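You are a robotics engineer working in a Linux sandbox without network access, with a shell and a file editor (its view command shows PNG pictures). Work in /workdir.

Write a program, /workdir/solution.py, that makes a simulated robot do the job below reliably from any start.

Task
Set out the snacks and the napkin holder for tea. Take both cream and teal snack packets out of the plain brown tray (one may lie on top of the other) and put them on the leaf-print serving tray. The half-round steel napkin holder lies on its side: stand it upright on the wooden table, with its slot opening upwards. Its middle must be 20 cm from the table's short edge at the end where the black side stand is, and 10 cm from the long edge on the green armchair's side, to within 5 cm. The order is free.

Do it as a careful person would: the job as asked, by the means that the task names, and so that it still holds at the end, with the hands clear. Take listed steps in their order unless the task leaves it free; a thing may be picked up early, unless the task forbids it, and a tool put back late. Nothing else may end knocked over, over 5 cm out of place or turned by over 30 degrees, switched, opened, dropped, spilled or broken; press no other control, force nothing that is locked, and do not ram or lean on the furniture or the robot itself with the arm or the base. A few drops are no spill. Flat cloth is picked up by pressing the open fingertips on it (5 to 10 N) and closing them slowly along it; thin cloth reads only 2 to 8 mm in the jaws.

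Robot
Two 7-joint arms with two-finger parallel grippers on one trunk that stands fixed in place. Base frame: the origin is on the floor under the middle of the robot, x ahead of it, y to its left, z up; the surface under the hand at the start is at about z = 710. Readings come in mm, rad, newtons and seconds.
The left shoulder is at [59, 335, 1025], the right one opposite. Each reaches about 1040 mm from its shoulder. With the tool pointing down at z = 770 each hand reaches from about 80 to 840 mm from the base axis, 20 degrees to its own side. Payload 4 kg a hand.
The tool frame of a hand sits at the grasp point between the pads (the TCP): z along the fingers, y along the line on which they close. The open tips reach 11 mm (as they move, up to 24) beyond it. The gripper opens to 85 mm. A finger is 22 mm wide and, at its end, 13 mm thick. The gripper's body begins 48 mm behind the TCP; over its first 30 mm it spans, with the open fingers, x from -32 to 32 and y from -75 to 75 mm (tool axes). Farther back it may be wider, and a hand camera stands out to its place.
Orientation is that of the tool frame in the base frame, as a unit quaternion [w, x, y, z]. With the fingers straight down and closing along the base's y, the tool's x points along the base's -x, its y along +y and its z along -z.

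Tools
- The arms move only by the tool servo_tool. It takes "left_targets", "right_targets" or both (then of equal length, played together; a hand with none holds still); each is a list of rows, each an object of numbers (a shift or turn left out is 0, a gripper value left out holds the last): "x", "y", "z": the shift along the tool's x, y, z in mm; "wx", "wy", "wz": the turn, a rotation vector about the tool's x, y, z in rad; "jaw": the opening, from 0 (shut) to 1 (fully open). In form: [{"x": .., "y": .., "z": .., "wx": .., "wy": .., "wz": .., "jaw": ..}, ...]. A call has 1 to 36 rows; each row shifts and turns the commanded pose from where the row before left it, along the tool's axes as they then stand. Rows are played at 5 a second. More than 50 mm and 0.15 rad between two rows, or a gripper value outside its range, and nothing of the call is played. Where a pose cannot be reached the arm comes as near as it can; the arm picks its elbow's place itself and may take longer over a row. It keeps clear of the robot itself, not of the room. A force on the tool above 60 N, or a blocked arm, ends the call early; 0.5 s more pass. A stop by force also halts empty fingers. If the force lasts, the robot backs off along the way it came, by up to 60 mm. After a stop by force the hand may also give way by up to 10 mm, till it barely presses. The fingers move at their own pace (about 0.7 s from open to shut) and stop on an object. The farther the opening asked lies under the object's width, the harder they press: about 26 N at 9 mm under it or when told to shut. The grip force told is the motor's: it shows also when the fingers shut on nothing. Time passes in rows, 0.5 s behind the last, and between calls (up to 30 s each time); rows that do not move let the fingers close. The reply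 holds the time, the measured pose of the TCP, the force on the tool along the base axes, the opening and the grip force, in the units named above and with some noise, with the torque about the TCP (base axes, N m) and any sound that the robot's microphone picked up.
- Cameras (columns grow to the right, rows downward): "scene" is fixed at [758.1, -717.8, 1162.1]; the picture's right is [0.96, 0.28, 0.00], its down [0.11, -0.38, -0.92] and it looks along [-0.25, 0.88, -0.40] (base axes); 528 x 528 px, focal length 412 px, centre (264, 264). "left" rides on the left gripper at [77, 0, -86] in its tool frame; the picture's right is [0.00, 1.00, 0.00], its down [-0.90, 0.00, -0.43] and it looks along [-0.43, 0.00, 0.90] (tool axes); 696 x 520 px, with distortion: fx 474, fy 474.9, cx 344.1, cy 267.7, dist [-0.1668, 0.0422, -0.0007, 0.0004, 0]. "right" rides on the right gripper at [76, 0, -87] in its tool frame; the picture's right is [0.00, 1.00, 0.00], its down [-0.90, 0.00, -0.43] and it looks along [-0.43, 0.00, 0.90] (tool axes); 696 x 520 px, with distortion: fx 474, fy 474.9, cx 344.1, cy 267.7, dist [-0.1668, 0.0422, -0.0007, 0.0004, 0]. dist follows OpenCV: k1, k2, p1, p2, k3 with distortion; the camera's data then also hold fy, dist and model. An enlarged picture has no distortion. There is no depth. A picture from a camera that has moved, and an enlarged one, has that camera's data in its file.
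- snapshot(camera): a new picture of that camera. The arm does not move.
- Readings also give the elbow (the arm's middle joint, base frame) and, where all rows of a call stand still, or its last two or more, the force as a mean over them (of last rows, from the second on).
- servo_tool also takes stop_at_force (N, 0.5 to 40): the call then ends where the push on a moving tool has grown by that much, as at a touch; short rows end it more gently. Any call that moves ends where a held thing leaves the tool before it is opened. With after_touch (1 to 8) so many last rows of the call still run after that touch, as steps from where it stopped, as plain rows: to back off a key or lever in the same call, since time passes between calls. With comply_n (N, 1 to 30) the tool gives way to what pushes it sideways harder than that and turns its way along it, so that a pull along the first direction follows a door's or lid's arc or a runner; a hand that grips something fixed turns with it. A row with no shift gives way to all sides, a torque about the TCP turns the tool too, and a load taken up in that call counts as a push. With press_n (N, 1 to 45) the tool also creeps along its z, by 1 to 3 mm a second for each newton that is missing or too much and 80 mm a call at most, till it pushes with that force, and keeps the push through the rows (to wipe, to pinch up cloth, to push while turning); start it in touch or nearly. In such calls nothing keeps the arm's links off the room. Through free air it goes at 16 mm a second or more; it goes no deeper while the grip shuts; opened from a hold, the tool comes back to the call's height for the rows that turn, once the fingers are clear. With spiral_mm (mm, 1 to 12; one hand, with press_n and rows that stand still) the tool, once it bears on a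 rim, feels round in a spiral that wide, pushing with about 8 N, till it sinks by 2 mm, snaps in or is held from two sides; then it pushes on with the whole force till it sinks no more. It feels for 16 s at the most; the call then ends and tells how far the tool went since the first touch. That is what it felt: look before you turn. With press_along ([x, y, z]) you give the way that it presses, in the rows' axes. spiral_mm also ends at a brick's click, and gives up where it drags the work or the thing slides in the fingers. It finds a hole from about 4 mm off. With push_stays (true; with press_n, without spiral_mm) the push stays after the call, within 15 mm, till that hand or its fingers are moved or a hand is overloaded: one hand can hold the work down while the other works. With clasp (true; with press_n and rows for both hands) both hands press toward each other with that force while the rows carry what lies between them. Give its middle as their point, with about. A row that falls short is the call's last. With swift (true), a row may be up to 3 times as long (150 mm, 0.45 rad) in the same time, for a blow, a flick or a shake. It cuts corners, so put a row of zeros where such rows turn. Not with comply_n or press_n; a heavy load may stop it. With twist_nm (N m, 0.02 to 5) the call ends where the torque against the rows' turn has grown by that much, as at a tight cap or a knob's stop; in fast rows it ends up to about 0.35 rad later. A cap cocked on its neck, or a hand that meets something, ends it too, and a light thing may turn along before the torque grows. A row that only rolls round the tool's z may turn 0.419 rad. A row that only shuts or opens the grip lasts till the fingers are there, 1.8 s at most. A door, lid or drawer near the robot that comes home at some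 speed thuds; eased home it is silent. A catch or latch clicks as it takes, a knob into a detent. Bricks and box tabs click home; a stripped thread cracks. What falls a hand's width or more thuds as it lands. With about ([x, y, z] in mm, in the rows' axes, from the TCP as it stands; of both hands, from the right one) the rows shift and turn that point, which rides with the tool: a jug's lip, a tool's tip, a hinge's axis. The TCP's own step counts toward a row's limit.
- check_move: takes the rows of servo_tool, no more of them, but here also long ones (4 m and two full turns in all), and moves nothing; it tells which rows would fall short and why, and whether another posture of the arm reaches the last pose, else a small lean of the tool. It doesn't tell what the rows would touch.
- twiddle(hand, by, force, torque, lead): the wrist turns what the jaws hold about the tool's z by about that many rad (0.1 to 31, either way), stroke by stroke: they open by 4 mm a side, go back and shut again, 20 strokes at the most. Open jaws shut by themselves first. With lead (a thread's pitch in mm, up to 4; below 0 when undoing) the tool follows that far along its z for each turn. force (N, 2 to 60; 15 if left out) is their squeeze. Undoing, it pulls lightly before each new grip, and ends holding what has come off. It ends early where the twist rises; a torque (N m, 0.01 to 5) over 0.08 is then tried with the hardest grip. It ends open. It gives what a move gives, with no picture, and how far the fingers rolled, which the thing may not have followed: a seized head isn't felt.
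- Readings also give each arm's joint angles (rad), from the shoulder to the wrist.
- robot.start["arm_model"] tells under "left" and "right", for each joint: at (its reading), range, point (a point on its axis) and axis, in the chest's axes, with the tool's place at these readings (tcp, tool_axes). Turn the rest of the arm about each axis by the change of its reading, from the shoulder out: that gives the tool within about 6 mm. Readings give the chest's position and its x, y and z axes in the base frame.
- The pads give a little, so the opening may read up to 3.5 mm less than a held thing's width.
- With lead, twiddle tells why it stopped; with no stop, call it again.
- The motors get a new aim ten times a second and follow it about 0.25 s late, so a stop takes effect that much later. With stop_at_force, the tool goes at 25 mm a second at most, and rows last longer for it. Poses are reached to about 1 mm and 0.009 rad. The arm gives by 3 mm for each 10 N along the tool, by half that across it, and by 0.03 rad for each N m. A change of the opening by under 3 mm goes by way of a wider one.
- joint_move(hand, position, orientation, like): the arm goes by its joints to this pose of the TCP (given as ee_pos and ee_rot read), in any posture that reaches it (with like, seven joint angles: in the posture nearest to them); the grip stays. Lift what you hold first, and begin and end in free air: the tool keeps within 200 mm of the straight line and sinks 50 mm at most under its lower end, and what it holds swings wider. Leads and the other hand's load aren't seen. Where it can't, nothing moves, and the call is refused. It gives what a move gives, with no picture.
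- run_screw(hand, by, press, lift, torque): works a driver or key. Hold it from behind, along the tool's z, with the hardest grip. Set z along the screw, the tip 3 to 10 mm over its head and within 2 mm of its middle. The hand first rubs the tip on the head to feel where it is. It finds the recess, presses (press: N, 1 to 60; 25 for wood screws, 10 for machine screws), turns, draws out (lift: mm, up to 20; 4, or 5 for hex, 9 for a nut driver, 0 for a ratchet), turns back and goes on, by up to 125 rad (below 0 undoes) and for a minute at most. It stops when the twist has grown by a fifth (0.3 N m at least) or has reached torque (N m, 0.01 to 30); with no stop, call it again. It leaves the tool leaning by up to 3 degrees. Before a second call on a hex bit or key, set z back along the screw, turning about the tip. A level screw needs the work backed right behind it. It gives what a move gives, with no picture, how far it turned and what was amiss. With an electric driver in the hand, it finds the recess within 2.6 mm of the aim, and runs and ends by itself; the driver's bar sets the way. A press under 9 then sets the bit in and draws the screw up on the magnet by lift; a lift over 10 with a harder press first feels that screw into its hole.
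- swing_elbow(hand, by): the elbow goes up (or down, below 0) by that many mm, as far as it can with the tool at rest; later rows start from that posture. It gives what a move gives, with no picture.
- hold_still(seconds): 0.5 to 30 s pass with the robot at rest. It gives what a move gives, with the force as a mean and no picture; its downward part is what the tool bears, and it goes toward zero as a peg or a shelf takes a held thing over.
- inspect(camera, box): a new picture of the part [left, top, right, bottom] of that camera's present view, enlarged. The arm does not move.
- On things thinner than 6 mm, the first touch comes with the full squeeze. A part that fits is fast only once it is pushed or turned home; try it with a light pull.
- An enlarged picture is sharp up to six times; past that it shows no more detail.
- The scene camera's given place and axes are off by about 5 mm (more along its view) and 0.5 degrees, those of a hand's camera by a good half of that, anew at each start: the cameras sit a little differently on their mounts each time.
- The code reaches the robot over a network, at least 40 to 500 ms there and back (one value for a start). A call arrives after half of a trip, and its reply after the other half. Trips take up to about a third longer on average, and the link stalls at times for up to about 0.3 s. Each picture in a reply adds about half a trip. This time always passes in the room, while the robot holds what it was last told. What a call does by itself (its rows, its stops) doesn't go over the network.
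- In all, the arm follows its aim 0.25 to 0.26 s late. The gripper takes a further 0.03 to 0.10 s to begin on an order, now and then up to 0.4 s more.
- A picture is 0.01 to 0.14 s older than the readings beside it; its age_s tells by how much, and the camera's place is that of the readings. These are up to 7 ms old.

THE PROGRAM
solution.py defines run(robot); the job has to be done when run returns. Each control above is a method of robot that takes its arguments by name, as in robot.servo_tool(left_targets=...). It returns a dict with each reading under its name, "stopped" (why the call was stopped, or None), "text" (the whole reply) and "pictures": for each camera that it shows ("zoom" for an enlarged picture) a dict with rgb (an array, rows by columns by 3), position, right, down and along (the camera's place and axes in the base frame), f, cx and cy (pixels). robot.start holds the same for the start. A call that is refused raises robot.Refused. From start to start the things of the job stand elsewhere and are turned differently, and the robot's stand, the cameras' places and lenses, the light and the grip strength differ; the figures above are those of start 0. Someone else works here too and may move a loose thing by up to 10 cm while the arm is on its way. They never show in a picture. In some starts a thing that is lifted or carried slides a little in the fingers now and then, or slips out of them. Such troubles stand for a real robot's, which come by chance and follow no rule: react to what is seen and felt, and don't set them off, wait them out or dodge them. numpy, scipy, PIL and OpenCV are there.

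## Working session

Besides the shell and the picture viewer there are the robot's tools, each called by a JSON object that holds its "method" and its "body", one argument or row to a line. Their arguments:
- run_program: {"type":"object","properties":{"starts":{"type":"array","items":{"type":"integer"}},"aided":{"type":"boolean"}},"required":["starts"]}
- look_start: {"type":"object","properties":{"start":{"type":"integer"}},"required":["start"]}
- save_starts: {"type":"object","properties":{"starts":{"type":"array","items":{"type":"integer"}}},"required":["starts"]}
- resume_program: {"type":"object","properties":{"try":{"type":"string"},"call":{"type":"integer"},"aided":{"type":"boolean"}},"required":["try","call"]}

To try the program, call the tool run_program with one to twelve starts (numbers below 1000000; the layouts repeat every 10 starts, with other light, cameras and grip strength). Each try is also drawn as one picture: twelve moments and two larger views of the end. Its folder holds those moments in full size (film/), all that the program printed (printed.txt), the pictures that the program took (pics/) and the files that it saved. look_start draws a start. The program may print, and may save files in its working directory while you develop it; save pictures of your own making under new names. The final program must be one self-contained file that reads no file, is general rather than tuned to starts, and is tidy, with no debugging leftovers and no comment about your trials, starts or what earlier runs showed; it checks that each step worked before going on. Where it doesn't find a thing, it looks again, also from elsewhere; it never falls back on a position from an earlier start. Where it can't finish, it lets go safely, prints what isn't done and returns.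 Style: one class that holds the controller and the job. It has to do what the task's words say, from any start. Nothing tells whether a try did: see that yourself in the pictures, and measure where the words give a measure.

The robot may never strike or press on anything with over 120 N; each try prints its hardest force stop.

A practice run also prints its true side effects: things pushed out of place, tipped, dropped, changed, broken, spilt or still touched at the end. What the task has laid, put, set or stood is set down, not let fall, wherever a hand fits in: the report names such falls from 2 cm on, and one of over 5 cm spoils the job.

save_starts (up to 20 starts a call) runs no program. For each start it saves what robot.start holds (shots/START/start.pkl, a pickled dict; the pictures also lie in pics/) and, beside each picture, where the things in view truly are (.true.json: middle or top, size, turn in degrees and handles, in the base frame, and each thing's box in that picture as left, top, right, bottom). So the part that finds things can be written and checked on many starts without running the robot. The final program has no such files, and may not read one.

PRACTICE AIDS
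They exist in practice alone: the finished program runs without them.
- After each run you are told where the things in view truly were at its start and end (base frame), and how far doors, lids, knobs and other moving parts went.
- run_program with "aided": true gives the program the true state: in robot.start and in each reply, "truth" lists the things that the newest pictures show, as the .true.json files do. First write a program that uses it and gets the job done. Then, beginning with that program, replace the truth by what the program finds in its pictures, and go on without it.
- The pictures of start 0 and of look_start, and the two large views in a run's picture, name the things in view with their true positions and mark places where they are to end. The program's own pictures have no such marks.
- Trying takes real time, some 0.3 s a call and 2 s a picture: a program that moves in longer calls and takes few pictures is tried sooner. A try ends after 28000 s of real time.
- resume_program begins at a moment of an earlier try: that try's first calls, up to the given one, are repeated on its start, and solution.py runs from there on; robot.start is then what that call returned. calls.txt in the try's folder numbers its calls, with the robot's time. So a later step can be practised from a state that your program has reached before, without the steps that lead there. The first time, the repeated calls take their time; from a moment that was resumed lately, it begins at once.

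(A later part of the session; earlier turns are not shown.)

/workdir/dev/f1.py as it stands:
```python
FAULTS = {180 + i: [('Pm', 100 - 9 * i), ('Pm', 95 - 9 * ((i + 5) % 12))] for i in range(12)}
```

```bash
cd /workdir/dev; wc -l main.py trace.py fault.py f1.py; cat main.py
```

```text
  828 main.py
   41 trace.py
   45 fault.py
    1 f1.py
  915 total
"""Set out the snack packets and the napkin holder for tea.

The napkin holder is picked up across its base and top by the left hand, passed to the right
hand, which takes it by its two faces, and stood at the place measured from the table's corner.
Each soft packet is pinched from above, carried low and laid on the leaf-print tray.
All places come from the hand cameras; lengths are in mm and angles in degrees.
"""
import cv2
import numpy as np
from scipy.spatial.transform import Rotation

UP = np.array([0.0, 0.0, 1.0])
TABLE = 710.0                       # height of the table top
SAFE = 880.0                        # an empty hand travels at least this high
OPEN = 85.0
SHOULDER = {"left": np.array([59.0, 335.0, 1025.0]), "right": np.array([59.0, -335.0, 1025.0])}
OTHER, SIDE = {"left": "right", "right": "left"}, {"left": 1, "right": -1}
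UPPER_ARM, FOREARM, HAND = 421.0, 314.0, 310.0
WRIST_REACH = 705.0
CAMERA, CAMERA_SLANT = np.array([77.0, 0.0, -86.0]), 25.5
HOLDER_HEIGHT, HOLDER_THICKNESS = 76.0, 23.0
PACKET_RING = 70 * np.array([[np.cos(a), np.sin(a), 0] for a in np.linspace(0, 2 * np.pi, 19)])
PINCHED, RELEASE = 6.0, (24, 42, 60)   # openings that hold a packet's fold and let it go

# Places to look down on; together they cover the side stand and the table within reach.
STAND_VIEW, MIDDLE_VIEW, FAR_VIEW = (620, 250), (420, -300), (800, -100)
VIEWS = [STAND_VIEW, (560, -20), MIDDLE_VIEW, FAR_VIEW, (720, -440), (380, -580), (760, 220)]
WATCH_POST = np.array([520.0, -580.0, 1030.0])   # the right hand watches the tray from here
HANDOVER = np.array([690.0, -120.0, 802.0])
GIVING_TURN = {"left": 0, "right": 180}          # puts the holder's arch on top at the handover


def rectangle(a, b, length, width, rounding=0.0):
    """Signed distance from a rectangle round the origin."""
    a, b = np.abs(a) - length / 2 + rounding, np.abs(b) - width / 2 + rounding
    outside = np.hypot(np.maximum(a, 0), np.maximum(b, 0))
    return outside + np.minimum(np.maximum(a, b), 0) - rounding


def tray_outline(a, b):
    return rectangle(a, b, 345, 195, 55)


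def holder_outline(a, b):
    return np.maximum(np.hypot(a, b - 41) - 79, b - HOLDER_HEIGHT / 2)


# What things look like from above. A part is (colour, weight, signed distance from its outline).
# height: over the table; span: half the pattern's size; grain: mm per cell; need: least score.
SHAPES = {
    "corner": dict(height=0, span=280, grain=4, need=1.1, turns=range(-20, 21, 5), edged=True,
                   parts=[("wood", 1, lambda a, b: rectangle(a + 900, b + 900, 1800, 1800, 30))]),
    "tray": dict(height=15, span=215, grain=4, need=0.75, turns=range(0, 180, 5), edged=True,
                 parts=[("leaf", 1, tray_outline), ("wood", -0.5, tray_outline)]),
    "lying": dict(height=25, span=100, grain=2, need=0.85, turns=range(0, 360, 5), edged=True,
                  parts=[("pale", 0.5, holder_outline)]),
    "leaning": dict(height=42, span=100, grain=2, need=0.72, turns=range(0, 360, 5), edged=True,
                    parts=[("pale", 0.5, holder_outline)]),
    "upright": dict(height=8, span=100, grain=2, need=0.82, turns=range(0, 180, 5), edged=True,
                    parts=[("wood", -0.5, lambda a, b: rectangle(a, b, 158, 23))]),
    "packet": dict(height=25, span=100, grain=2.5, need=0.36, turns=range(0, 360, 10), edged=False,
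                   parts=[("teal", 1, lambda a, b: rectangle(a, b + 33, 128, 26)),
                          ("cream", 0.3, lambda a, b: rectangle(a, b - 15, 128, 70))]),
}


def holder_rim():
    """Points round the lying holder's base and arch, and the way outwards at each."""
    angles = np.linspace(-1.45, 1.45, 48)
    arch = np.column_stack([np.sin(angles), -np.cos(angles), 0 * angles])
    base = np.array([(a, HOLDER_HEIGHT / 2, 0) for a in np.linspace(-72, 72, 32)])
    return np.vstack([79 * arch + [0, 41, 0], base]), np.vstack([arch, [(0, 1, 0)] * len(base)])


def wrap(angle, period=360):
    return (angle + period / 2) % period - period / 2


def direction(angle):
    return np.array([np.cos(np.radians(angle)), np.sin(np.radians(angle)), 0.0])


def bearing(vector):
    return np.degrees(np.arctan2(vector[1], vector[0]))


def at_height(point, z):
    return np.array([point[0], point[1], z], float)


def apart(one, other):
    return np.hypot(one[0] - other[0], one[1] - other[1])


def attitude(heading, lean=0.0, roll=0.0):
    """Fingers down, the camera's side towards heading, then leaning that way and rolled."""
    leaning = Rotation.from_euler("ZXY", [heading, 180, lean], degrees=True)
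    return (leaning * Rotation.from_euler("X", roll, degrees=True)).as_matrix()


def level(turn):
    return Rotation.from_euler("z", turn, degrees=True).as_matrix()


def tip_length(opening):
    """How far the fingertips reach beyond the TCP."""
    return 24 - 57.15 * (0.9947 - np.sqrt(1 - (opening / 114.3 - 0.1028) ** 2))


class TeaSetter:
    """The controller and the job. A step that goes wrong raises RuntimeError."""

    def __init__(self, robot):
        self.robot = robot
        self.state = robot.start
        self.corner = None          # the table's corner and the way of its short edge
        self.tray = None            # the leaf-print tray's middle and the way of its long side
        self.load = None            # the hand that holds something and a pose to put it back at
        self.holder_place = None    # where the holder was last seen, held or put
        self.holder_set = False     # whether it has been set down at its place, not let fall
        self.lost_packet = None     # where a packet was last held, until it has been set down

    # ------------------------------------------------------------------ moving

    def call(self, control, **arguments):
        try:
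            reply = getattr(self.robot, control)(**arguments)
        except self.robot.Refused as refusal:
            raise RuntimeError(f"{control} was refused: {refusal}") from None
        if "left_ee_pos" in reply:
            self.state = reply
        return reply

    def pose(self, hand):
        w, x, y, z = self.state[hand + "_ee_rot"]
        position = np.array(self.state[hand + "_ee_pos"], float)
        return position, Rotation.from_quat([x, y, z, w]).as_matrix()

    def follow(self, hand, way, touch=None):
        """Play a row for each (position, attitude, opening); True if a touch ended the move."""
        guard = {"stop_at_force": touch} if touch else {}
        for first in range(0, len(way), 36):
            rows, (p, R) = [], self.pose(hand)
            for q, Q, opening in way[first:first + 36]:
                change = [*(R.T @ (q - p)), *Rotation.from_matrix(R.T @ Q).as_rotvec()]
                rows.append(dict(zip(("x", "y", "z", "wx", "wy", "wz"), map(float, change))))
                if opening is not None:
                    rows[-1]["jaw"] = float(opening / OPEN)
                p, R = q, Q
            stopped = self.call("servo_tool", **{hand + "_targets": rows}, **guard)["stopped"]
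            if stopped and touch and "as was asked" in stopped:
                return True
            if stopped:
                if "left the tool" in stopped:
                    self.load = None
                raise RuntimeError(stopped.split(";")[0])
        return False

    @staticmethod
    def twist(hand, p, heading):
        """How far the wrist is rolled from the middle of its range."""
        return wrap(heading - bearing(p - SHOULDER[hand]))

    def unfold(self, hand, p, R):
        """An attitude as its swing from straight down and a heading within the wrist's range."""
        axis = np.cross(-UP, R[:, 2])
        size = np.linalg.norm(axis)
        swing = axis * np.arctan2(size, -R[2, 2]) / max(size, 1e-9)
        heading = bearing(Rotation.from_rotvec(-swing).apply(R[:, 0]))
        return swing, bearing(p - SHOULDER[hand]) + self.twist(hand, p, heading)

    def move(self, hand, p, R=None, opening=None, step=40, touch=None):
        """Go along a straight line; True if a touch ended the move."""
        start, now = self.pose(hand)
        swing, heading = self.unfold(hand, start, now)
        swing_end, heading_end = (swing, heading) if R is None else self.unfold(hand, p, R)
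        turn = np.hypot(np.radians(heading_end - heading), np.linalg.norm(swing_end - swing))
        count = int(max(np.linalg.norm(p - start) / step, turn / 0.12)) + 1
        way = []
        for share in np.minimum(np.arange(1, count + 2) / count, 1):
            tilt = Rotation.from_rotvec(swing + (swing_end - swing) * share).as_matrix()
            turned = attitude(heading + (heading_end - heading) * share)
            way.append((start + (p - start) * share, tilt @ turned, opening))
        touched = self.follow(hand, way, touch)
        if not touched and np.linalg.norm(self.pose(hand)[0] - p) > 12:
            raise RuntimeError(f"the {hand} hand fell short of its aim")
        return touched

    def grip(self, hand, *openings):
        """Move the fingers through these openings and tell the one reached."""
        self.follow(hand, [(*self.pose(hand), opening) for opening in openings])
        return self.state[hand + "_opening"]

    def back_off(self, hand, distance, opening=None):
        p, R = self.pose(hand)
        self.move(hand, p - distance * R[:, 2], opening=opening, step=20)

    def elbow_up(self, hand, p, R):
        """Joint angles near this pose with the elbow high, away from the wall and the table."""
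        wrist = p - HAND * R[:, 2] - SHOULDER[hand]
        reach = min(np.linalg.norm(wrist), UPPER_ARM + FOREARM - 5)
        elbow = np.arccos((reach ** 2 - UPPER_ARM ** 2 - FOREARM ** 2) / (2 * UPPER_ARM * FOREARM))
        shoulder = (np.arctan2(np.hypot(*wrist[:2]), wrist[2])
                    - np.arctan2(FOREARM * np.sin(elbow), UPPER_ARM + FOREARM * np.cos(elbow)))
        pitch = np.pi - np.arctan2(R[:, 2] @ direction(bearing(wrist)), -R[2, 2])
        roll = wrap(self.unfold(hand, p, R)[1] - bearing(wrist))
        swivel, roll = np.radians([bearing(wrist), roll]) * (-1 if hand == "left" else 1)
        return [float(q) for q in (swivel, shoulder, 0, elbow, 0, pitch - shoulder - elbow, roll)]

    def travel(self, hand, p, R):
        """Take an empty hand through the free air to a pose, and open it."""
        here, now = self.pose(hand)
        if np.linalg.norm(here - p) > 5 or Rotation.from_matrix(now.T @ R).magnitude() > 0.05:
            if here[2] < SAFE - 10:
                self.move(hand, at_height(here, SAFE))
            x, y, z, w = map(float, Rotation.from_matrix(R).as_quat())
            try:
                self.call("joint_move", hand=hand, position=p.tolist(), orientation=[w, x, y, z],
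                          like=self.elbow_up(hand, p, R))
            except RuntimeError:
                self.move(hand, p, R)
        if np.linalg.norm(self.pose(hand)[0] - p) > 12:
            raise RuntimeError(f"the {hand} hand did not get through")
        if self.state[hand + "_opening"] < OPEN - 3:
            self.grip(hand, OPEN)

    @staticmethod
    def nearer_hand(point):
        return min(SHOULDER, key=lambda hand: apart(SHOULDER[hand], point))

    def easy_heading(self, hand, p, heading, period=180):
        """Of the headings that are alike for a grasp, the one easiest on the wrist."""
        return bearing(p - SHOULDER[hand]) + wrap(self.twist(hand, p, heading), period)

    @staticmethod
    def lean_for(hand, p, heading):
        """The least lean with which the hand reaches p."""
        for lean in range(42):
            wrist = p - HAND * attitude(heading, lean)[:, 2]
            if np.linalg.norm(wrist - SHOULDER[hand]) <= WRIST_REACH:
                break
        return lean

    @staticmethod
    def within_reach(hand, p, R):
        """The place nearest to p that the hand reaches in this attitude."""
        wrist = p - HAND * R[:, 2] - SHOULDER[hand]
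        return p - wrist * max(1 - (WRIST_REACH + 15) / np.linalg.norm(wrist), 0)

    def view_pose(self, hand, spot):
        """The pose in which the hand's camera looks straight down, as near as it can over spot."""
        out = at_height(spot, 0) - at_height(SHOULDER[hand], 0)
        heading = bearing(out)
        camera = SHOULDER[hand] + direction(heading) * np.clip(np.linalg.norm(out), 330, 775)
        R = attitude(heading, CAMERA_SLANT)
        return at_height(camera, TABLE + 490) - R @ CAMERA, R

    def park(self, hand):
        """The left hand waits over the side stand, the right one at its post, facing the tray."""
        if hand == "left":
            self.travel(hand, *self.view_pose(hand, STAND_VIEW))
            return
        target = at_height(self.tray[0] if self.tray else MIDDLE_VIEW, TABLE)
        slant = np.degrees(np.arctan2(apart(target, WATCH_POST) + 60, WATCH_POST[2] + 100 - TABLE))
        self.travel(hand, WATCH_POST, attitude(bearing(WATCH_POST - target), 22 - slant))

    def make_room(self, hand, place):
        """Park the other hand if it is in the way of this one's going to place."""
        if SIDE[hand] * (place[1] - self.pose(OTHER[hand])[0][1]) < 300:
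            self.park(OTHER[hand])

    def set_down(self, hand, p, R, openings, retreat=70):
        """Lower the load till it rests, at most to p, open through openings and draw back."""
        self.move(hand, p, R, step=4, touch=5)
        self.grip(hand, *openings)
        self.load = None
        self.back_off(hand, retreat)

    def let_go(self):
        """After a mishap: free the empty hands, and put a load back where it can rest."""
        for hand in SHOULDER:
            if self.pose(hand)[0][2] < SAFE - 60 and not (self.load and self.load[0] == hand):
                self.grip(hand, min(self.state[hand + "_opening"] + 30, OPEN))
                self.back_off(hand, 110)
        if self.load:
            hand, p, R = self.load
            try:
                self.make_room(hand, p)
                self.move(hand, at_height(self.pose(hand)[0], p[2] + 70))
                self.move(hand, p + 70 * UP, R)
            except RuntimeError:
                p, R = at_height(self.pose(hand)[0], p[2]), None
            self.set_down(hand, p, R, [min(self.state[hand + "_opening"] + 35, OPEN)])

    # ------------------------------------------------------------------ seeing

    @staticmethod
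    def project(picture, points):
        ray = points - picture["position"]
        depth = np.maximum(ray @ picture["along"], 1e-3)
        x, y = ray @ picture["right"] / depth, ray @ picture["down"] / depth
        k1, k2, p1, p2, k3 = picture.get("dist", np.zeros(5))
        r2 = np.minimum(x * x + y * y, 2.0)
        gain = 1 + r2 * (k1 + r2 * (k2 + r2 * k3))
        x, y = (x * gain + 2 * p1 * x * y + p2 * (r2 + 2 * x * x),
                y * gain + 2 * p2 * x * y + p1 * (r2 + 2 * y * y))
        return (np.float32(picture["cx"] + picture["f"] * x),
< truncated lines 314-532 >
...lying"):
                return (False, *found)
            if last is not None and apart(picture["position"], last) < 200:
                for middle, turn in self.find(picture, "upright", last, 120):
                    if tray_outline(*self.on_tray(middle)) > 20:
                        return True, middle, turn
                for found in self.find(picture, "leaning", last, 120):
                    return (False, *found)
        raise RuntimeError("the napkin holder is nowhere to be seen")

    def take_lying(self, hand, middle, turn, heading, lean=0):
        """Grip the lying holder across its base and top, however it is tilted, and lift it."""
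        self.make_room(hand, middle)
        R, pictures = attitude(heading, lean), []
        for go, side in ((self.travel, 70), (self.move, -70)):
            go(hand, self.within_reach(hand, middle - 170 * R[:, 2] + side * R[:, 1], R), R)
            pictures.append(self.picture(hand))
        middle, axes = self.fit_holder(pictures, middle, level(turn), (12, 12, 18), (14, 14, 7))
        if middle[2] < TABLE + 22 and axes[2, 2] > np.cos(np.radians(8)):
            middle, axes = at_height(middle, TABLE + 14), level(bearing(axes[:, 0]))
        grip = attitude(heading - turn, lean)
        for nudge in (0, 3, -3):
            self.move(hand, middle - 70 * (axes @ grip)[:, 2], axes @ grip, step=30)
            pictures.append(self.picture(hand))
            middle, axes = self.fit_holder(pictures[-1:], middle, axes, (5, 5, 0), (0, 0, 3))
            R, normal = axes @ grip, axes[:, 2]
            tips = (middle + (nudge - self.camera_offset(pictures)) * R[:, 1]
                    - (8 - 11 * np.sin(np.radians(lean))) * normal)
            p = tips - tip_length(HOLDER_HEIGHT) * R[:, 2]
            self.move(hand, p + 32 * normal, R, step=20)
            self.move(hand, p, R, step=4, touch=4)
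            if (self.pose(hand)[0] - p) @ normal < 8:
                break
        else:
            raise RuntimeError("the fingers do not get down beside the napkin holder")
        if self.grip(hand, 76, 68, 60) < HOLDER_HEIGHT - 8:
            raise RuntimeError("the fingers missed the napkin holder")
        self.load = (hand, *self.pose(hand))
        self.carry(hand, at_height(p, max(TABLE + 85, p[2] + 45)), step=15)

    def carry(self, hand, p, R=None, step=35):
        """Move with the holder, minding where it is should it slip out."""
        width = self.state[hand + "_opening"]
        try:
            self.move(hand, p, R, step=step)
        finally:
            self.holder_place = self.pose(hand)[0]
        if self.state[hand + "_opening"] < width - 8:
            self.load = None
            raise RuntimeError("the napkin holder slipped out")

    @staticmethod
    def face_grip(middle, axes):
        """A hand's pose on the holder's faces; axes: along its base, its up, across."""
        slant = np.sqrt(0.5)
        R = axes @ np.array([[slant, 0, slant], [slant, 0, -slant], [0, 1, 0]])
        return middle + axes @ [-48, -3, 0], R

    def standing_grip(self, place, heading):
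        along = direction(heading)
        axes = np.column_stack([along, UP, np.cross(along, UP)])
        return self.face_grip(at_height(place, TABLE + HOLDER_HEIGHT / 2), axes)

    def close_on_faces(self, hand, p, R):
        self.move(hand, p - 45 * R[:, 2], R, opening=52)
        if self.move(hand, p, R, step=5, touch=5):
            raise RuntimeError("a finger met the napkin holder's edge")
        if not 16 < self.grip(hand, 34, 21, 8) < 32:
            raise RuntimeError(f"the {hand} hand did not get hold of the napkin holder")

    def pass_over(self, giver, middle, turn):
        """One hand picks the holder up and shows its faces to the other; tell which has it."""
        taker, side = OTHER[giver], SIDE[giver]
        shown = attitude(8 * side, roll=-45 * side)
        p, R = self.face_grip(HANDOVER, shown * [1, side, side])
        ready = p - 220 * R[:, 2]
        if side * (middle[1] - ready[1]) > 300:
            self.make_room(taker, ready)
            self.travel(taker, ready, R)
        self.take_lying(giver, middle, turn, turn + GIVING_TURN[giver])
        here, now = self.pose(giver)
        way = min(self.table_point(0, 70)[1] - here[1], 0) * np.array([0, 1, 0])
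        if way.any():
            # End first over the brown tray's rim, where it would otherwise topple if it slipped.
            heading = self.unfold(giver, here, now)[1]
            heading += wrap(self.corner[1] + 90 - heading, 180)
            self.carry(giver, here + way / 4, attitude(heading))
            self.carry(giver, here + way)
        self.carry(giver, HANDOVER - 4 * shown[:, 2], shown)
        self.travel(taker, ready, R)
        self.close_on_faces(taker, p, R)
        self.grip(giver, OPEN)
        self.load = (taker, *self.standing_grip(HANDOVER + [130, 0, 0], 15 * side))
        self.back_off(giver, 120)
        return taker

    def take_standing(self, middle, turn):
        """Lift the upright holder by its faces; tell which hand has it."""
        hand = min(SHOULDER, key=lambda hand: abs(wrap(self.twist(hand, middle, turn), 180)))
        p, R = self.standing_grip(middle, self.easy_heading(hand, middle, turn))
        self.make_room(hand, p)
        self.travel(hand, p - 190 * R[:, 2], R)
        for middle, turn in self.find(self.picture(hand), "upright", middle, 120):
            p, R = self.standing_grip(middle, self.easy_heading(hand, middle, turn))
        self.close_on_faces(hand, p, R)
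        self.load = (hand, p, R)
        self.carry(hand, p + 30 * UP, step=10)
        return hand

    def stand(self, hand, goal):
        p, R = self.standing_grip(goal, bearing(goal - SHOULDER[hand]))
        self.carry(hand, p + 28 * UP, R)
        self.holder_place = goal
        self.set_down(hand, p - 8 * UP, R, [26, 34, 43, 52], retreat=130)
        self.holder_set = True

    def bring_near(self, middle, turn):
        """Lay the holder within the nearer hand's reach, turned to suit its wrist."""
        hand = self.nearer_hand(middle)
        heading = self.easy_heading(hand, middle, turn)
        lean = self.lean_for(hand, middle, heading)
        reach = min(apart(middle, SHOULDER[hand]), WRIST_REACH - 30)
        outwards = bearing(middle - SHOULDER[hand])
        for outwards in outwards + SIDE[hand] * np.arange(0, 30, 2):
            place = SHOULDER[hand] + reach * direction(outwards)
            if tray_outline(*self.on_tray(place)) > 95:
                break
        self.take_lying(hand, middle, turn, heading, lean)
        R = attitude(outwards + np.copysign(35, self.twist(hand, middle, heading)), lean)
        self.carry(hand, at_height(place, self.pose(hand)[0][2]), R)
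        self.set_down(hand, at_height(place, TABLE + 12), R, [OPEN])

    # ------------------------------------------------------------------ the snack packets

    def packet_step(self):
        """True if both packets are seen on the tray and none is left; else bring one there."""
        self.survey()
        self.tray, picture = self.search_tray(self.tray[0])
        served = [found for found in self.find(picture, "packet", self.tray[0], 220, most=2)
                  if self.is_served(found[0])]
        others = [middle for middle, _ in served]
        waiting = self.find_packet(others, [STAND_VIEW] if len(served) == 2 else VIEWS)
        if waiting:
            self.serve(*waiting, others)
        elif len(served) == 2:
            return True
        elif served:
            self.serve(*served[0], [])      # the missing one may lie beneath it
        else:
            raise RuntimeError("no snack packet is to be seen")
        return False

    def is_served(self, middle):
        along, across = self.on_tray(middle)
        fell = self.lost_packet is not None and apart(middle, self.lost_packet) < 70
        return abs(along) < 115 and abs(across) < 45 and not fell

    def find_packet(self, served, spots):
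        """A packet that is not yet in its place, first of all one that has slipped out."""
        for spot in ([] if self.lost_packet is None else [self.lost_packet]) + spots:
            picture = self.look(spot)
            for middle in served:
                self.blank(picture, middle + PACKET_RING)
            waiting = self.find(picture, "packet", most=2)
            if waiting:
                return min(waiting, key=lambda found: apart(found[0], spot))
        return None

    def free_place(self, hand, taken):
        """Where on the tray the next packet goes, and the hand's heading and lean there."""
        middle, turn = self.tray
        along = direction(turn)
        if taken:
            offset = (taken[0] - middle) @ along
            offset = np.clip(offset - np.copysign(130, offset), -85, 85)
        else:
            offset = np.copysign(62, (middle - at_height(STAND_VIEW, 0)) @ along)
        place = at_height(middle + offset * along, TABLE + 36)
        heading = self.easy_heading(hand, place, turn, 90)
        return place, heading, self.lean_for(hand, place, heading)

    def aim_at_packet(self, hand, middle, turn):
        """The packet's middle and turn, seen from straight above and checked from close by."""
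        for _ in range(3):
            heading = self.easy_heading(hand, middle, turn + 90)
            if apart(middle, SHOULDER[hand]) < 400:     # too near to lean outwards
                heading = bearing(middle - SHOULDER[hand]) + 90
            R = attitude(heading, max(self.lean_for(hand, middle + 60 * UP, heading), 14))
            self.travel(hand, at_height(middle, TABLE + 310) - R @ CAMERA, R)
            middle, turn = self.refind_packet(hand, middle)
            self.move(hand, at_height(middle, TABLE + 215) - R @ CAMERA)
            again = self.refind_packet(hand, middle)
            if apart(again[0], middle) < 22:
                break
            middle, turn = again
        return middle, turn

    def pinch_line(self, middle, turn):
        """The way the fingers close: along the packet, but never across a tray's rim."""
        beyond_table = (middle - self.corner[0]) @ direction(self.corner[1] + 90)
        along, across = self.on_tray(middle)
        if -35 < beyond_table < 90:
            return self.corner[1]
        if abs(tray_outline(along, across) + 10) < 50:
            return self.tray[1] + (90 if abs(along) - abs(across) > 75 else 0)
        return turn

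    def pinch(self, hand, middle, turn, lean):
        """Press the open fingertips into the packet's top, gather a fold and lift it a little."""
        self.make_room(hand, middle)
        middle, turn = self.aim_at_packet(hand, middle, turn)
        line = self.pinch_line(middle, turn)
        width = OPEN if abs(wrap(line - turn, 180)) < 45 else 66
        heading = self.easy_heading(hand, middle, line + 90)
        lean = max(lean, self.lean_for(hand, middle, heading))
        R = attitude(heading, lean)
        lowest = at_height(middle, TABLE + 4) - tip_length(width) * R[:, 2]
        self.move(hand, lowest + 70 * UP, R, opening=width, step=25)
        self.move(hand, lowest, R, step=3, touch=1.5)
        self.call("servo_tool", **{hand + "_targets": [{"z": 0.0}] * 6}, press_n=2.5)
        tips = self.pose(hand)[0] + tip_length(width) * R[:, 2]
        self.follow(hand, [(tips - tip_length(opening) * R[:, 2], R, opening)
                           for opening in np.linspace(width - 7, PINCHED, 10)])
        p = self.pose(hand)[0]
        self.load = (hand, p + 4 * UP, R)
        self.move(hand, p + 32 * UP, step=11)
        weight = -self.call("hold_still", seconds=1.0)[hand + "_mean force"][2]
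        if self.state[hand + "_grasp_force"] < 1.5 or weight > 2:
            self.set_down(hand, p + 4 * UP, R, RELEASE)
            raise RuntimeError("the pinch does not hold just one snack packet firmly")
        return lean

    def serve(self, middle, turn, served):
        """Bring one packet to the tray, keeping it low."""
        hand = "right" if apart(middle, SHOULDER["right"]) < WRIST_REACH - 30 else "left"
        taken = served or ([middle] if tray_outline(*self.on_tray(middle)) < 0 else [])
        self.park(OTHER[hand])
        held_lean = self.pinch(hand, middle, turn, min(self.free_place(hand, taken)[2], 20))
        try:
            here = self.pose(hand)[0]
            over_table = self.table_point(0, 70)[1]
            if here[1] > over_table:
                self.move(hand, at_height(here, max(here[2], TABLE + 102)), step=15)
                self.move(hand, np.array([here[0], over_table, TABLE + 102]), step=35)
            for _ in range(3):
                if hand == "left":
                    self.track_tray(taken)
                place, heading, lean = self.free_place(hand, taken)
                R = attitude(heading, max(lean, held_lean))
                p = at_height(place, TABLE + 12 + 0.2 * lean) - tip_length(PINCHED) * R[:, 2]
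                if apart(self.pose(hand)[0], p) < 12:
                    break
                self.move(hand, p + 45 * UP, R, step=35)
        finally:
            self.lost_packet = self.pose(hand)[0]
        self.set_down(hand, p, R, RELEASE)
        self.lost_packet = None

    def track_tray(self, taken):
        """Follow the tray from the watch post, should it have been moved with what lies on it."""
        for middle, turn in self.find(self.picture("right"), "tray", self.tray[0], 130):
            if apart(middle, self.tray[0]) > 15:
                taken[:] = [place + middle - self.tray[0] for place in taken]
                self.tray = middle, turn

    # ------------------------------------------------------------------ the job

    def persist(self, step, tries):
        """Repeat a step until it sees its part done, clearing up after each mishap."""
        for _ in range(tries):
            try:
                if step():
                    return True
            except RuntimeError as mishap:
                print("Trying again:", mishap)
                self.tidy(self.let_go)
        return False

    @staticmethod
    def tidy(action, *arguments):
        try:
            action(*arguments)
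        except RuntimeError as mishap:
            print("Could not clear up:", mishap)

    def work(self):
        self.persist(self.packet_step, 12)
        self.persist(self.holder_step, 12)
        served = self.persist(self.packet_step, 4)
        stood = self.persist(self.holder_step, 4)
        for hand in SHOULDER:
            if self.pose(hand)[0][2] < SAFE:
                self.tidy(self.park, hand)
        if not served:
            print("Not done: the two snack packets are not both seen on the leaf-print tray.")
        if not stood:
            print("Not done: the napkin holder is not seen standing at its place.")
        if served and stood:
            print("Done: both packets are on the tray and the napkin holder stands at its place.")


def run(robot):
    TeaSetter(robot).work()
```

```bash
cd /workdir/dev; cat trace.py fault.py f1.py; ls ../runs | tail -40
```

```text
# ---- development harness
import os, re, pickle, time
START = int((re.findall(r'start(\d+)', os.getcwd()) or [0])[0])
np.set_printoptions(precision=0, suppress=True, linewidth=200)
class Traced(TeaSetter):
    def log(s, *a):
        print(f"{s.state['t']:6.1f}", *a, file=open('log.txt', 'a'))
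    def call(s, control, **kw):
        r = super().call(control, **kw); L = s.state
        h = kw.get('hand') or kw.get('camera') or ('right' if 'right_targets' in kw else 'left')
        if control == 'hold_still': s.log('   weight', r['left_mean force'][2], r['right_mean force'][2])
        if control != 'snapshot':
            import inspect
            who = '<'.join(f.function for f in inspect.stack(0)[1:5] if f.function not in ('follow', 'call'))
            s.log(h[0], who if control != 'hold_still' else 'still ' + str(L['left_force']), s.pose(h)[0], 'F', L[h+'_force'], 'M%.2f' % np.linalg.norm(L[h+'_moment']), 'o', L[h+'_opening'], 'g', L[h+'_grasp_force'], 'el', np.array(L[h+'_elbow']), (r['stopped'] or '')[15:70])
        elif r.get('truth'):
            s.log('   truth', [(t['name'][:4], *map(int, t['centre']), t.get('yaw')) for t in r['truth'] if t['name'][:4] in ('snac', 'napk', 'leaf')])
        return r
    def picture(s, hand):
        p = super().picture(hand); s.np = getattr(s, 'np', 0) + 1; p['n'] = s.np
        pickle.dump(p, open(f'x{s.np:02d}.pkl', 'wb')); cv2.imwrite(f'x{s.np:02d}.png', p['rgb'][..., ::-1]); return p
    def scan(s, *a):
        r = super().scan(*a); s.sc.append(float(r[0].max())); return r
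    def find(s, picture, name, *a, **k):
        s.sc = []; r = super().find(picture, name, *a, **k)
        s.log('   find', picture['n'], name, [round(x, 2) for x in s.sc], [(m.round().tolist(), float(t)) for m, t in r]); return r
    def camera_offset(s, *a):
        r = super().camera_offset(*a); s.log('   offset', r); return r
    def fit_holder(s, P, m0, a0, *a):
        try:
            m, ax = super().fit_holder(P, m0, a0, *a)
        except RuntimeError:
            s.log('   fit', [p['n'] for p in P], 'FAILED %.2f' % s.last_score); raise
        s.log('   fit', [p['n'] for p in P], '%.2f' % s.last_score, m.round(1).tolist(), Rotation.from_matrix(ax).as_euler('ZYX', degrees=True).round(1).tolist(), 'from', m0.round().tolist(), round(bearing(a0[:, 0])))
        return m, ax
    def let_go(s):
        s.log('LET GO'); return super().let_go()
def run(robot):
    Traced(robot).work()

# ---- fault injection: open the fingers once at a chosen place of a carry
def _edge(s, q): return (q - s.corner[0]) @ direction(s.corner[1] + 90)
def _cond(s, kind, v, q, hand):
    if kind in ('Py', 'Hy'): return hand == 'left' and _edge(s, q) < v
    if kind == 'Pm': return hand == 'left' and _edge(s, q) < v and _edge(s, s.pose(hand)[0]) > 112
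    if kind == 'Pt': return tray_outline(*s.on_tray(q)) < v
    if kind == 'Hh': return hand == 'left' and apart(q, HANDOVER) < v
    if kind == 'Hr': return hand == 'right' and apart(q, s.table_point(100, 200)) < v
class Faulty(Traced):
    def follow(s, hand, way, touch=None):
        import inspect
        f = s.faults[0] if s.faults else None
        names = [x.function for x in inspect.stack(0)]
        if f and s.load and s.load[0] == hand and not touch and ('serve' if f[0][0] == 'P' else 'carry') in names and 'pinch' not in names:
            fine, last = [], s.pose(hand)[0]
            for i, (q, Q, o) in enumerate(way):
                for k in np.linspace(0.1, 1, 10):
                    if _cond(s, *f, last + (q - last) * k, hand):
                        s.faults.pop(0); w = s.state[hand + '_opening']
                        if f[0] == 'Pm':
                            s.log('FAULT', f)
                            try: super().follow(hand, way[:i] + [(a, b, 45) for a, b, _ in way[i:i + 3]])
                            except RuntimeError: pass
                            s.load = None
                            s.faults.insert(0, ('Pw', 0)); raise RuntimeError('injected slip')
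                        super().follow(hand, way[:i] + [(last + (q - last) * k, Q, o)])
                        s.log('FAULT', f)
                        s.robot.servo_tool(**{hand + '_targets': [{'jaw': min(1, (w + 40) / 85)}, {'z': 0.}, {'z': 0.}]})
                        s.call('servo_tool', **{hand + '_targets': [{'jaw': min(1, w / 85 + .1)}]})
                        s.load = None
                        raise RuntimeError('injected slip')
                last = q
        return super().follow(hand, way, touch)
    def set_down(s, *a, **k):
        super().set_down(*a, **k)
        if s.faults and s.faults[0][0] == 'Pw': s.faults.pop(0)
    def work(s):
        s.faults = list(FAULTS.get(START, []))
        if s.faults and all(f[0][0] == 'P' for f in s.faults): print('served', s.persist(s.packet_step, 12))
        elif s.faults and all(f[0][0] == 'H' for f in s.faults) and START in SHORT: print('stood', s.persist(s.holder_step, 5))
        else: super().work()
SHORT = ()
def run(robot):
    Faulty(robot).work()
FAULTS = {180 + i: [('Pm', 100 - 9 * i), ('Pm', 95 - 9 * ((i + 5) % 12))] for i in range(12)}
017_start107
017_start108
017_start109
017_start110
017_start111
018_start120
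018_start121
018_start122
018_start123
018_start124
018_start125
018_start127
018_start128
018_start129
018_start130
018_start133
018_start143
019_start150
019_start151
019_start152
019_start153
019_start154
019_start155
019_start157
019_start158
019_start159
019_start163
019_start173
020_start180
020_start181
020_start182
020_start183
020_start184
020_start185
020_start186
020_start187
020_start188
020_start189
020_start190
020_start191
```

```bash
cd /workdir/dev; sed -n 310,535p main.py
```

```text
    def blank(self, picture, points):
        """Leave out the part of the picture that these points enclose."""
        outline = np.int32(np.column_stack(self.project(picture, points)))
        cv2.fillConvexPoly(picture["free"], cv2.convexHull(outline), 0)

    def picture(self, hand):
        """A picture from the hand, with a mask of what its open fingers leave free."""
        picture = dict(self.call("snapshot", camera=hand)["pictures"][hand])
        picture["tool"] = p, R = self.pose(hand)
        picture["free"] = np.ones(picture["rgb"].shape[:2], np.uint8)
        for side in (-1, 1):
            finger = np.array([(x, side * y, z) for x in (-15, 15)
                               for y, z in ((39, 14), (56, 14), (36, -35), (85, -35))])
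            self.blank(picture, p + finger @ R.T)
        return picture

    def look(self, spot):
        """Look down on spot with the nearer hand."""
        hand = self.nearer_hand(spot)
        p, R = self.view_pose(hand, spot)
        self.make_room(hand, p)
        self.travel(hand, p, R)
        return self.picture(hand)

    def sample(self, picture, points, blur):
        """The colours at these points of the room, and whether they are in view."""
        u, v = self.project(picture, points)
        image = np.float32(cv2.GaussianBlur(picture["rgb"], (0, 0), blur))
        return (cv2.remap(image, u, v, cv2.INTER_LINEAR, borderMode=cv2.BORDER_REPLICATE),
                cv2.remap(picture["free"], u, v, cv2.INTER_NEAREST))

    def plan(self, picture, centre, cells, grain):
        """The picture as a map of the level plane round centre; columns are x and rows y."""
        x, y = np.meshgrid(*[np.arange(-cells, cells + 1) * grain] * 2)
        blur = 0.4 * grain * picture["f"] / np.linalg.norm(picture["position"] - centre)
        return self.sample(picture, centre + np.dstack([x, y, 0 * x]), max(blur, 0.7))

    def layers(self, picture, centre, cells, grain):
        """Maps of the colours that matter and of the way edges run; zero where nothing is seen."""
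        image, seen = self.plan(picture, centre, cells, grain)
        tone = np.log(image + 4)
        red, blue, light = tone[..., 0] - tone[..., 1], tone[..., 2] - tone[..., 1], image[..., 1]
        brightest = cv2.dilate(light * seen, np.ones((int(50 / grain),) * 2, np.uint8))
        teal = (red < -0.55) & (blue > -0.3) & (light > np.clip(0.35 * brightest, 35, 70))
        gap = np.ones((int(14 / grain) | 1,) * 2, np.uint8)
        masks = {
            "wood": (red > 0.22) & (red - blue > 0.8),
            "pale": (np.abs(red) < 0.2) & (light > 45),
            "cream": (red > -0.5) & (red < 0.2) & (light > 75),
            "leaf": cv2.morphologyEx(np.uint8((red < -0.15) & (light < 90) & ~teal),
                                     cv2.MORPH_CLOSE, gap),
        }
        layers = {name: (mask - 0.5) * seen for name, mask in masks.items()}
        layers["teal"] = cv2.morphologyEx(np.uint8(teal), cv2.MORPH_CLOSE, gap) * seen
        gx, gy = (cv2.Sobel(np.log(image + 15), cv2.CV_32F, *way) / 8 for way in ((1, 0), (0, 1)))
        weight = cv2.erode(seen, None) / ((gx * gx + gy * gy).sum(2) + 0.004)
        layers["cos"] = (gx * gx - gy * gy).sum(2) * weight
        layers["sin"] = (2 * gx * gy).sum(2) * weight
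        return {name: np.float32(layer) for name, layer in layers.items()}

    def scan(self, picture, shape, centre, radius, grain, turns):
        """The shape's best score and turn at each place of a grid round centre."""
        cells, steps = int(shape["span"] / grain), int(radius / grain)
        layers = self.layers(picture, centre, cells + steps, grain)
        x, y = np.meshgrid(*[np.arange(-cells, cells + 1) * grain] * 2)
        best, best_turn = np.zeros((2, 2 * steps + 1, 2 * steps + 1))
        for turn in turns:
            c, s, _ = direction(turn)
            patterns = []
            for colour, weight, outline in shape["parts"]:
                distance = outline(c * x + s * y, c * y - s * x)
                inside = np.clip(0.5 - distance / grain, 0, 1) * (distance > -100)
                around = np.clip(0.5 + distance / grain, 0, 1) * (distance < 12)
                patterns.append((colour, weight * (inside / inside.sum() - around / around.sum())))
            if shape["edged"]:
                gy, gx = np.gradient(distance, grain)
                line = np.exp(-0.5 * (distance / grain) ** 2)
                line /= line.sum()
                patterns += [("cos", line * (gx * gx - gy * gy)), ("sin", line * 2 * gx * gy)]
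            score = sum(cv2.matchTemplate(layers[name], np.float32(pattern), cv2.TM_CCORR)
                        for name, pattern in patterns)
            best_turn[score > best] = turn
            best = np.maximum(best, score)
        x, y = np.meshgrid(*[np.arange(-steps, steps + 1) * grain] * 2)
        return best.ravel(), best_turn.ravel(), centre + np.c_[x.ravel(), y.ravel(), 0 * x.ravel()]

    def find(self, picture, name, near=None, radius=340, most=1):
        """The (middle, turn) of things of that shape in the picture, the best first."""
        shape, picture, found = SHAPES[name], dict(picture, free=picture["free"].copy()), []
        grain = shape["grain"]
        centre = at_height(picture["position"] if near is None else near, TABLE + shape["height"])
        while len(found) < most:
            score, turns, places = self.scan(picture, shape, centre, radius, grain, shape["turns"])
            for other, _ in found:
                score[apart(places.T, other) < 60] = 0
            if score.max() < shape["need"]:
                break
            score, turns, places = self.scan(picture, shape, places[score.argmax()], 3 * grain,
                                             grain / 2.5, turns[score.argmax()] + np.arange(-4, 5))
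            found.append((places[score.argmax()], turns[score.argmax()]))
            self.blank(picture, found[-1][0] + PACKET_RING)
        return found

    def refind_packet(self, hand, near):
        found = self.find(self.picture(hand), "packet", near, 190, most=2)
        if not found:
            raise RuntimeError("the snack packet is no longer where it was seen")
        return min(found, key=lambda packet: apart(packet[0], near))

    def rim_score(self, pictures, middles, axes, gap):
        """How well the holder's silhouette, at each of these poses, follows edges in the pictures."""
        points, outward = (part @ axes.transpose(0, 2, 1) for part in holder_rim())
        points, score = points + middles[:, None], 0
        for picture in pictures:
            # Towards the camera it is the lower face that borders on the background.
            facing = np.sign(((picture["position"] - points) * outward).sum(2, keepdims=True))
            rim = points - facing * HOLDER_THICKNESS / 2 * axes[:, None, :, 2]
            both = np.concatenate([rim - gap * outward, rim + gap * outward])
            colours, seen = self.sample(picture, both, 0.6 + gap / 2)
            inner, outer = np.split(np.log(colours + 10), 2)
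            step = np.linalg.norm(inner - outer, axis=2)
            tint = [np.abs(side[..., 0] - side[..., 2]) for side in (inner, outer)]
            fit = step / (step + 0.25) + np.clip(tint[1] - tint[0], -0.5, 0.5)
            score = score + (fit * np.split(seen, 2)[1]).mean(1) / len(pictures)
        return score

    def fit_holder(self, pictures, middle, axes, shift, turn):
        """The holder's middle and axes, searched for within shift and turn along its own axes."""
        chance = np.random.default_rng(0)
        mean, spread = np.zeros(6), np.diag(np.r_[shift, np.radians(turn)] ** 2)
        for gap in np.geomspace(7, 1, 24):
            poses = chance.multivariate_normal(mean, spread, 500)
            score = self.rim_score(pictures, middle + poses[:, :3] @ axes.T,
                                   axes @ Rotation.from_rotvec(poses[:, 3:]).as_matrix(), gap)
            best = poses[np.argsort(score)[-50:]]
            mean, spread = best.mean(0), 0.6 * spread + 0.5 * np.cov(best.T)
        self.last_score = score.max()
        if score.max() < 0.55:
            raise RuntimeError("the napkin holder is no longer where it was seen")
        return middle + axes @ mean[:3], axes @ Rotation.from_rotvec(mean[3:]).as_matrix()

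    def search_tray(self, first):
        """Look at one spot after the other until the leaf-print tray is seen."""
        for spot in [first] + VIEWS[1:]:
            picture = self.look(spot)
            for found in self.find(picture, "tray"):
                return found, picture
        raise RuntimeError("the leaf-print tray is nowhere to be seen")

    def search_corner(self):
        """The table's corner between the side stand and the armchair: no wood lies beyond it."""
        for spot in (FAR_VIEW, (780, -20), (700, -200), (760, 120)):
            picture = self.look(spot)
            for corner, turn in self.find(picture, "corner", most=3):
                beyond = self.layers(picture, corner + 170 * direction(turn + 45), 25, 4)
                if np.mean(beyond["wood"] > 0) < 0.1:
                    return corner, turn
        raise RuntimeError("the table's corner is nowhere to be seen")

    def camera_offset(self, pictures):
        """How far to the tool's y side things seem to be, going by the two open fingertips."""
        y, z = np.meshgrid(np.arange(-70, 70.1, 0.25), np.arange(-20, 20, 0.25))
        edges = 1.0
        for picture in pictures:
            p, R = picture["tool"]
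            image, _ = self.sample(picture, p + np.dstack([0 * y + 11, y, z]) @ R.T, 1.2)
            slope = np.abs(np.gradient(np.log(image + 10), axis=1)).sum(2)
            edges = np.minimum(edges, slope / (slope + 0.1))
        one = np.pad(edges[:, :180], ((0, 0), (80, 80)), mode="mean")
        mirrored = edges[:, ::-1][:, :180]
        score = cv2.matchTemplate(np.float32(one), np.float32(mirrored), cv2.TM_CCOEFF_NORMED)
        return (score.argmax() - 80) / 8

    def survey(self):
        self.corner = self.corner or self.search_corner()
        self.tray = self.tray or self.search_tray(MIDDLE_VIEW)[0]

    def table_point(self, from_long_edge, from_short_edge):
        corner, turn = self.corner
        return corner - from_long_edge * direction(turn) - from_short_edge * direction(turn + 90)

    def on_tray(self, point):
        """The point's place along and across the tray."""
        middle, turn = self.tray
        return (point - middle) @ direction(turn), (point - middle) @ direction(turn + 90)

    # ------------------------------------------------------------------ the napkin holder

    def holder_step(self):
        """True if the holder is seen to stand where it was set; else take it a step further."""
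        self.survey()
        goal = self.table_point(100, 200)
        upright, middle, turn = self.find_holder()
        if upright and self.holder_set and apart(middle, goal) < 35:
            return True
        self.holder_set = False
        givers = [hand for hand in SHOULDER if apart(middle, SHOULDER[hand]) < WRIST_REACH
                  and abs(self.twist(hand, middle, turn + GIVING_TURN[hand])) < 160]
        try:
            if upright:
                self.stand(self.take_standing(middle, turn), goal)
            elif givers:
                self.stand(self.pass_over(givers[0], middle, turn), goal)
            else:
                self.bring_near(middle, turn)
        finally:
            if self.load:
                self.holder_place = self.load[1]
        return False

    def find_holder(self):
        """Whether the holder stands, its middle and its turn."""
        last = self.holder_place
        spots = [] if last is None else [last, last - [110, 60, 0]]
        for spot in spots + VIEWS:
            picture = self.look(spot)
            for found in self.find(picture, "lying"):
                return (False, *found)
            if last is not None and apart(picture["position"], last) < 200:
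                for middle, turn in self.find(picture, "upright", last, 120):
                    if tray_outline(*self.on_tray(middle)) > 20:
                        return True, middle, turn
                for found in self.find(picture, "leaning", last, 120):
                    return (False, *found)
        raise RuntimeError("the napkin holder is nowhere to be seen")
```

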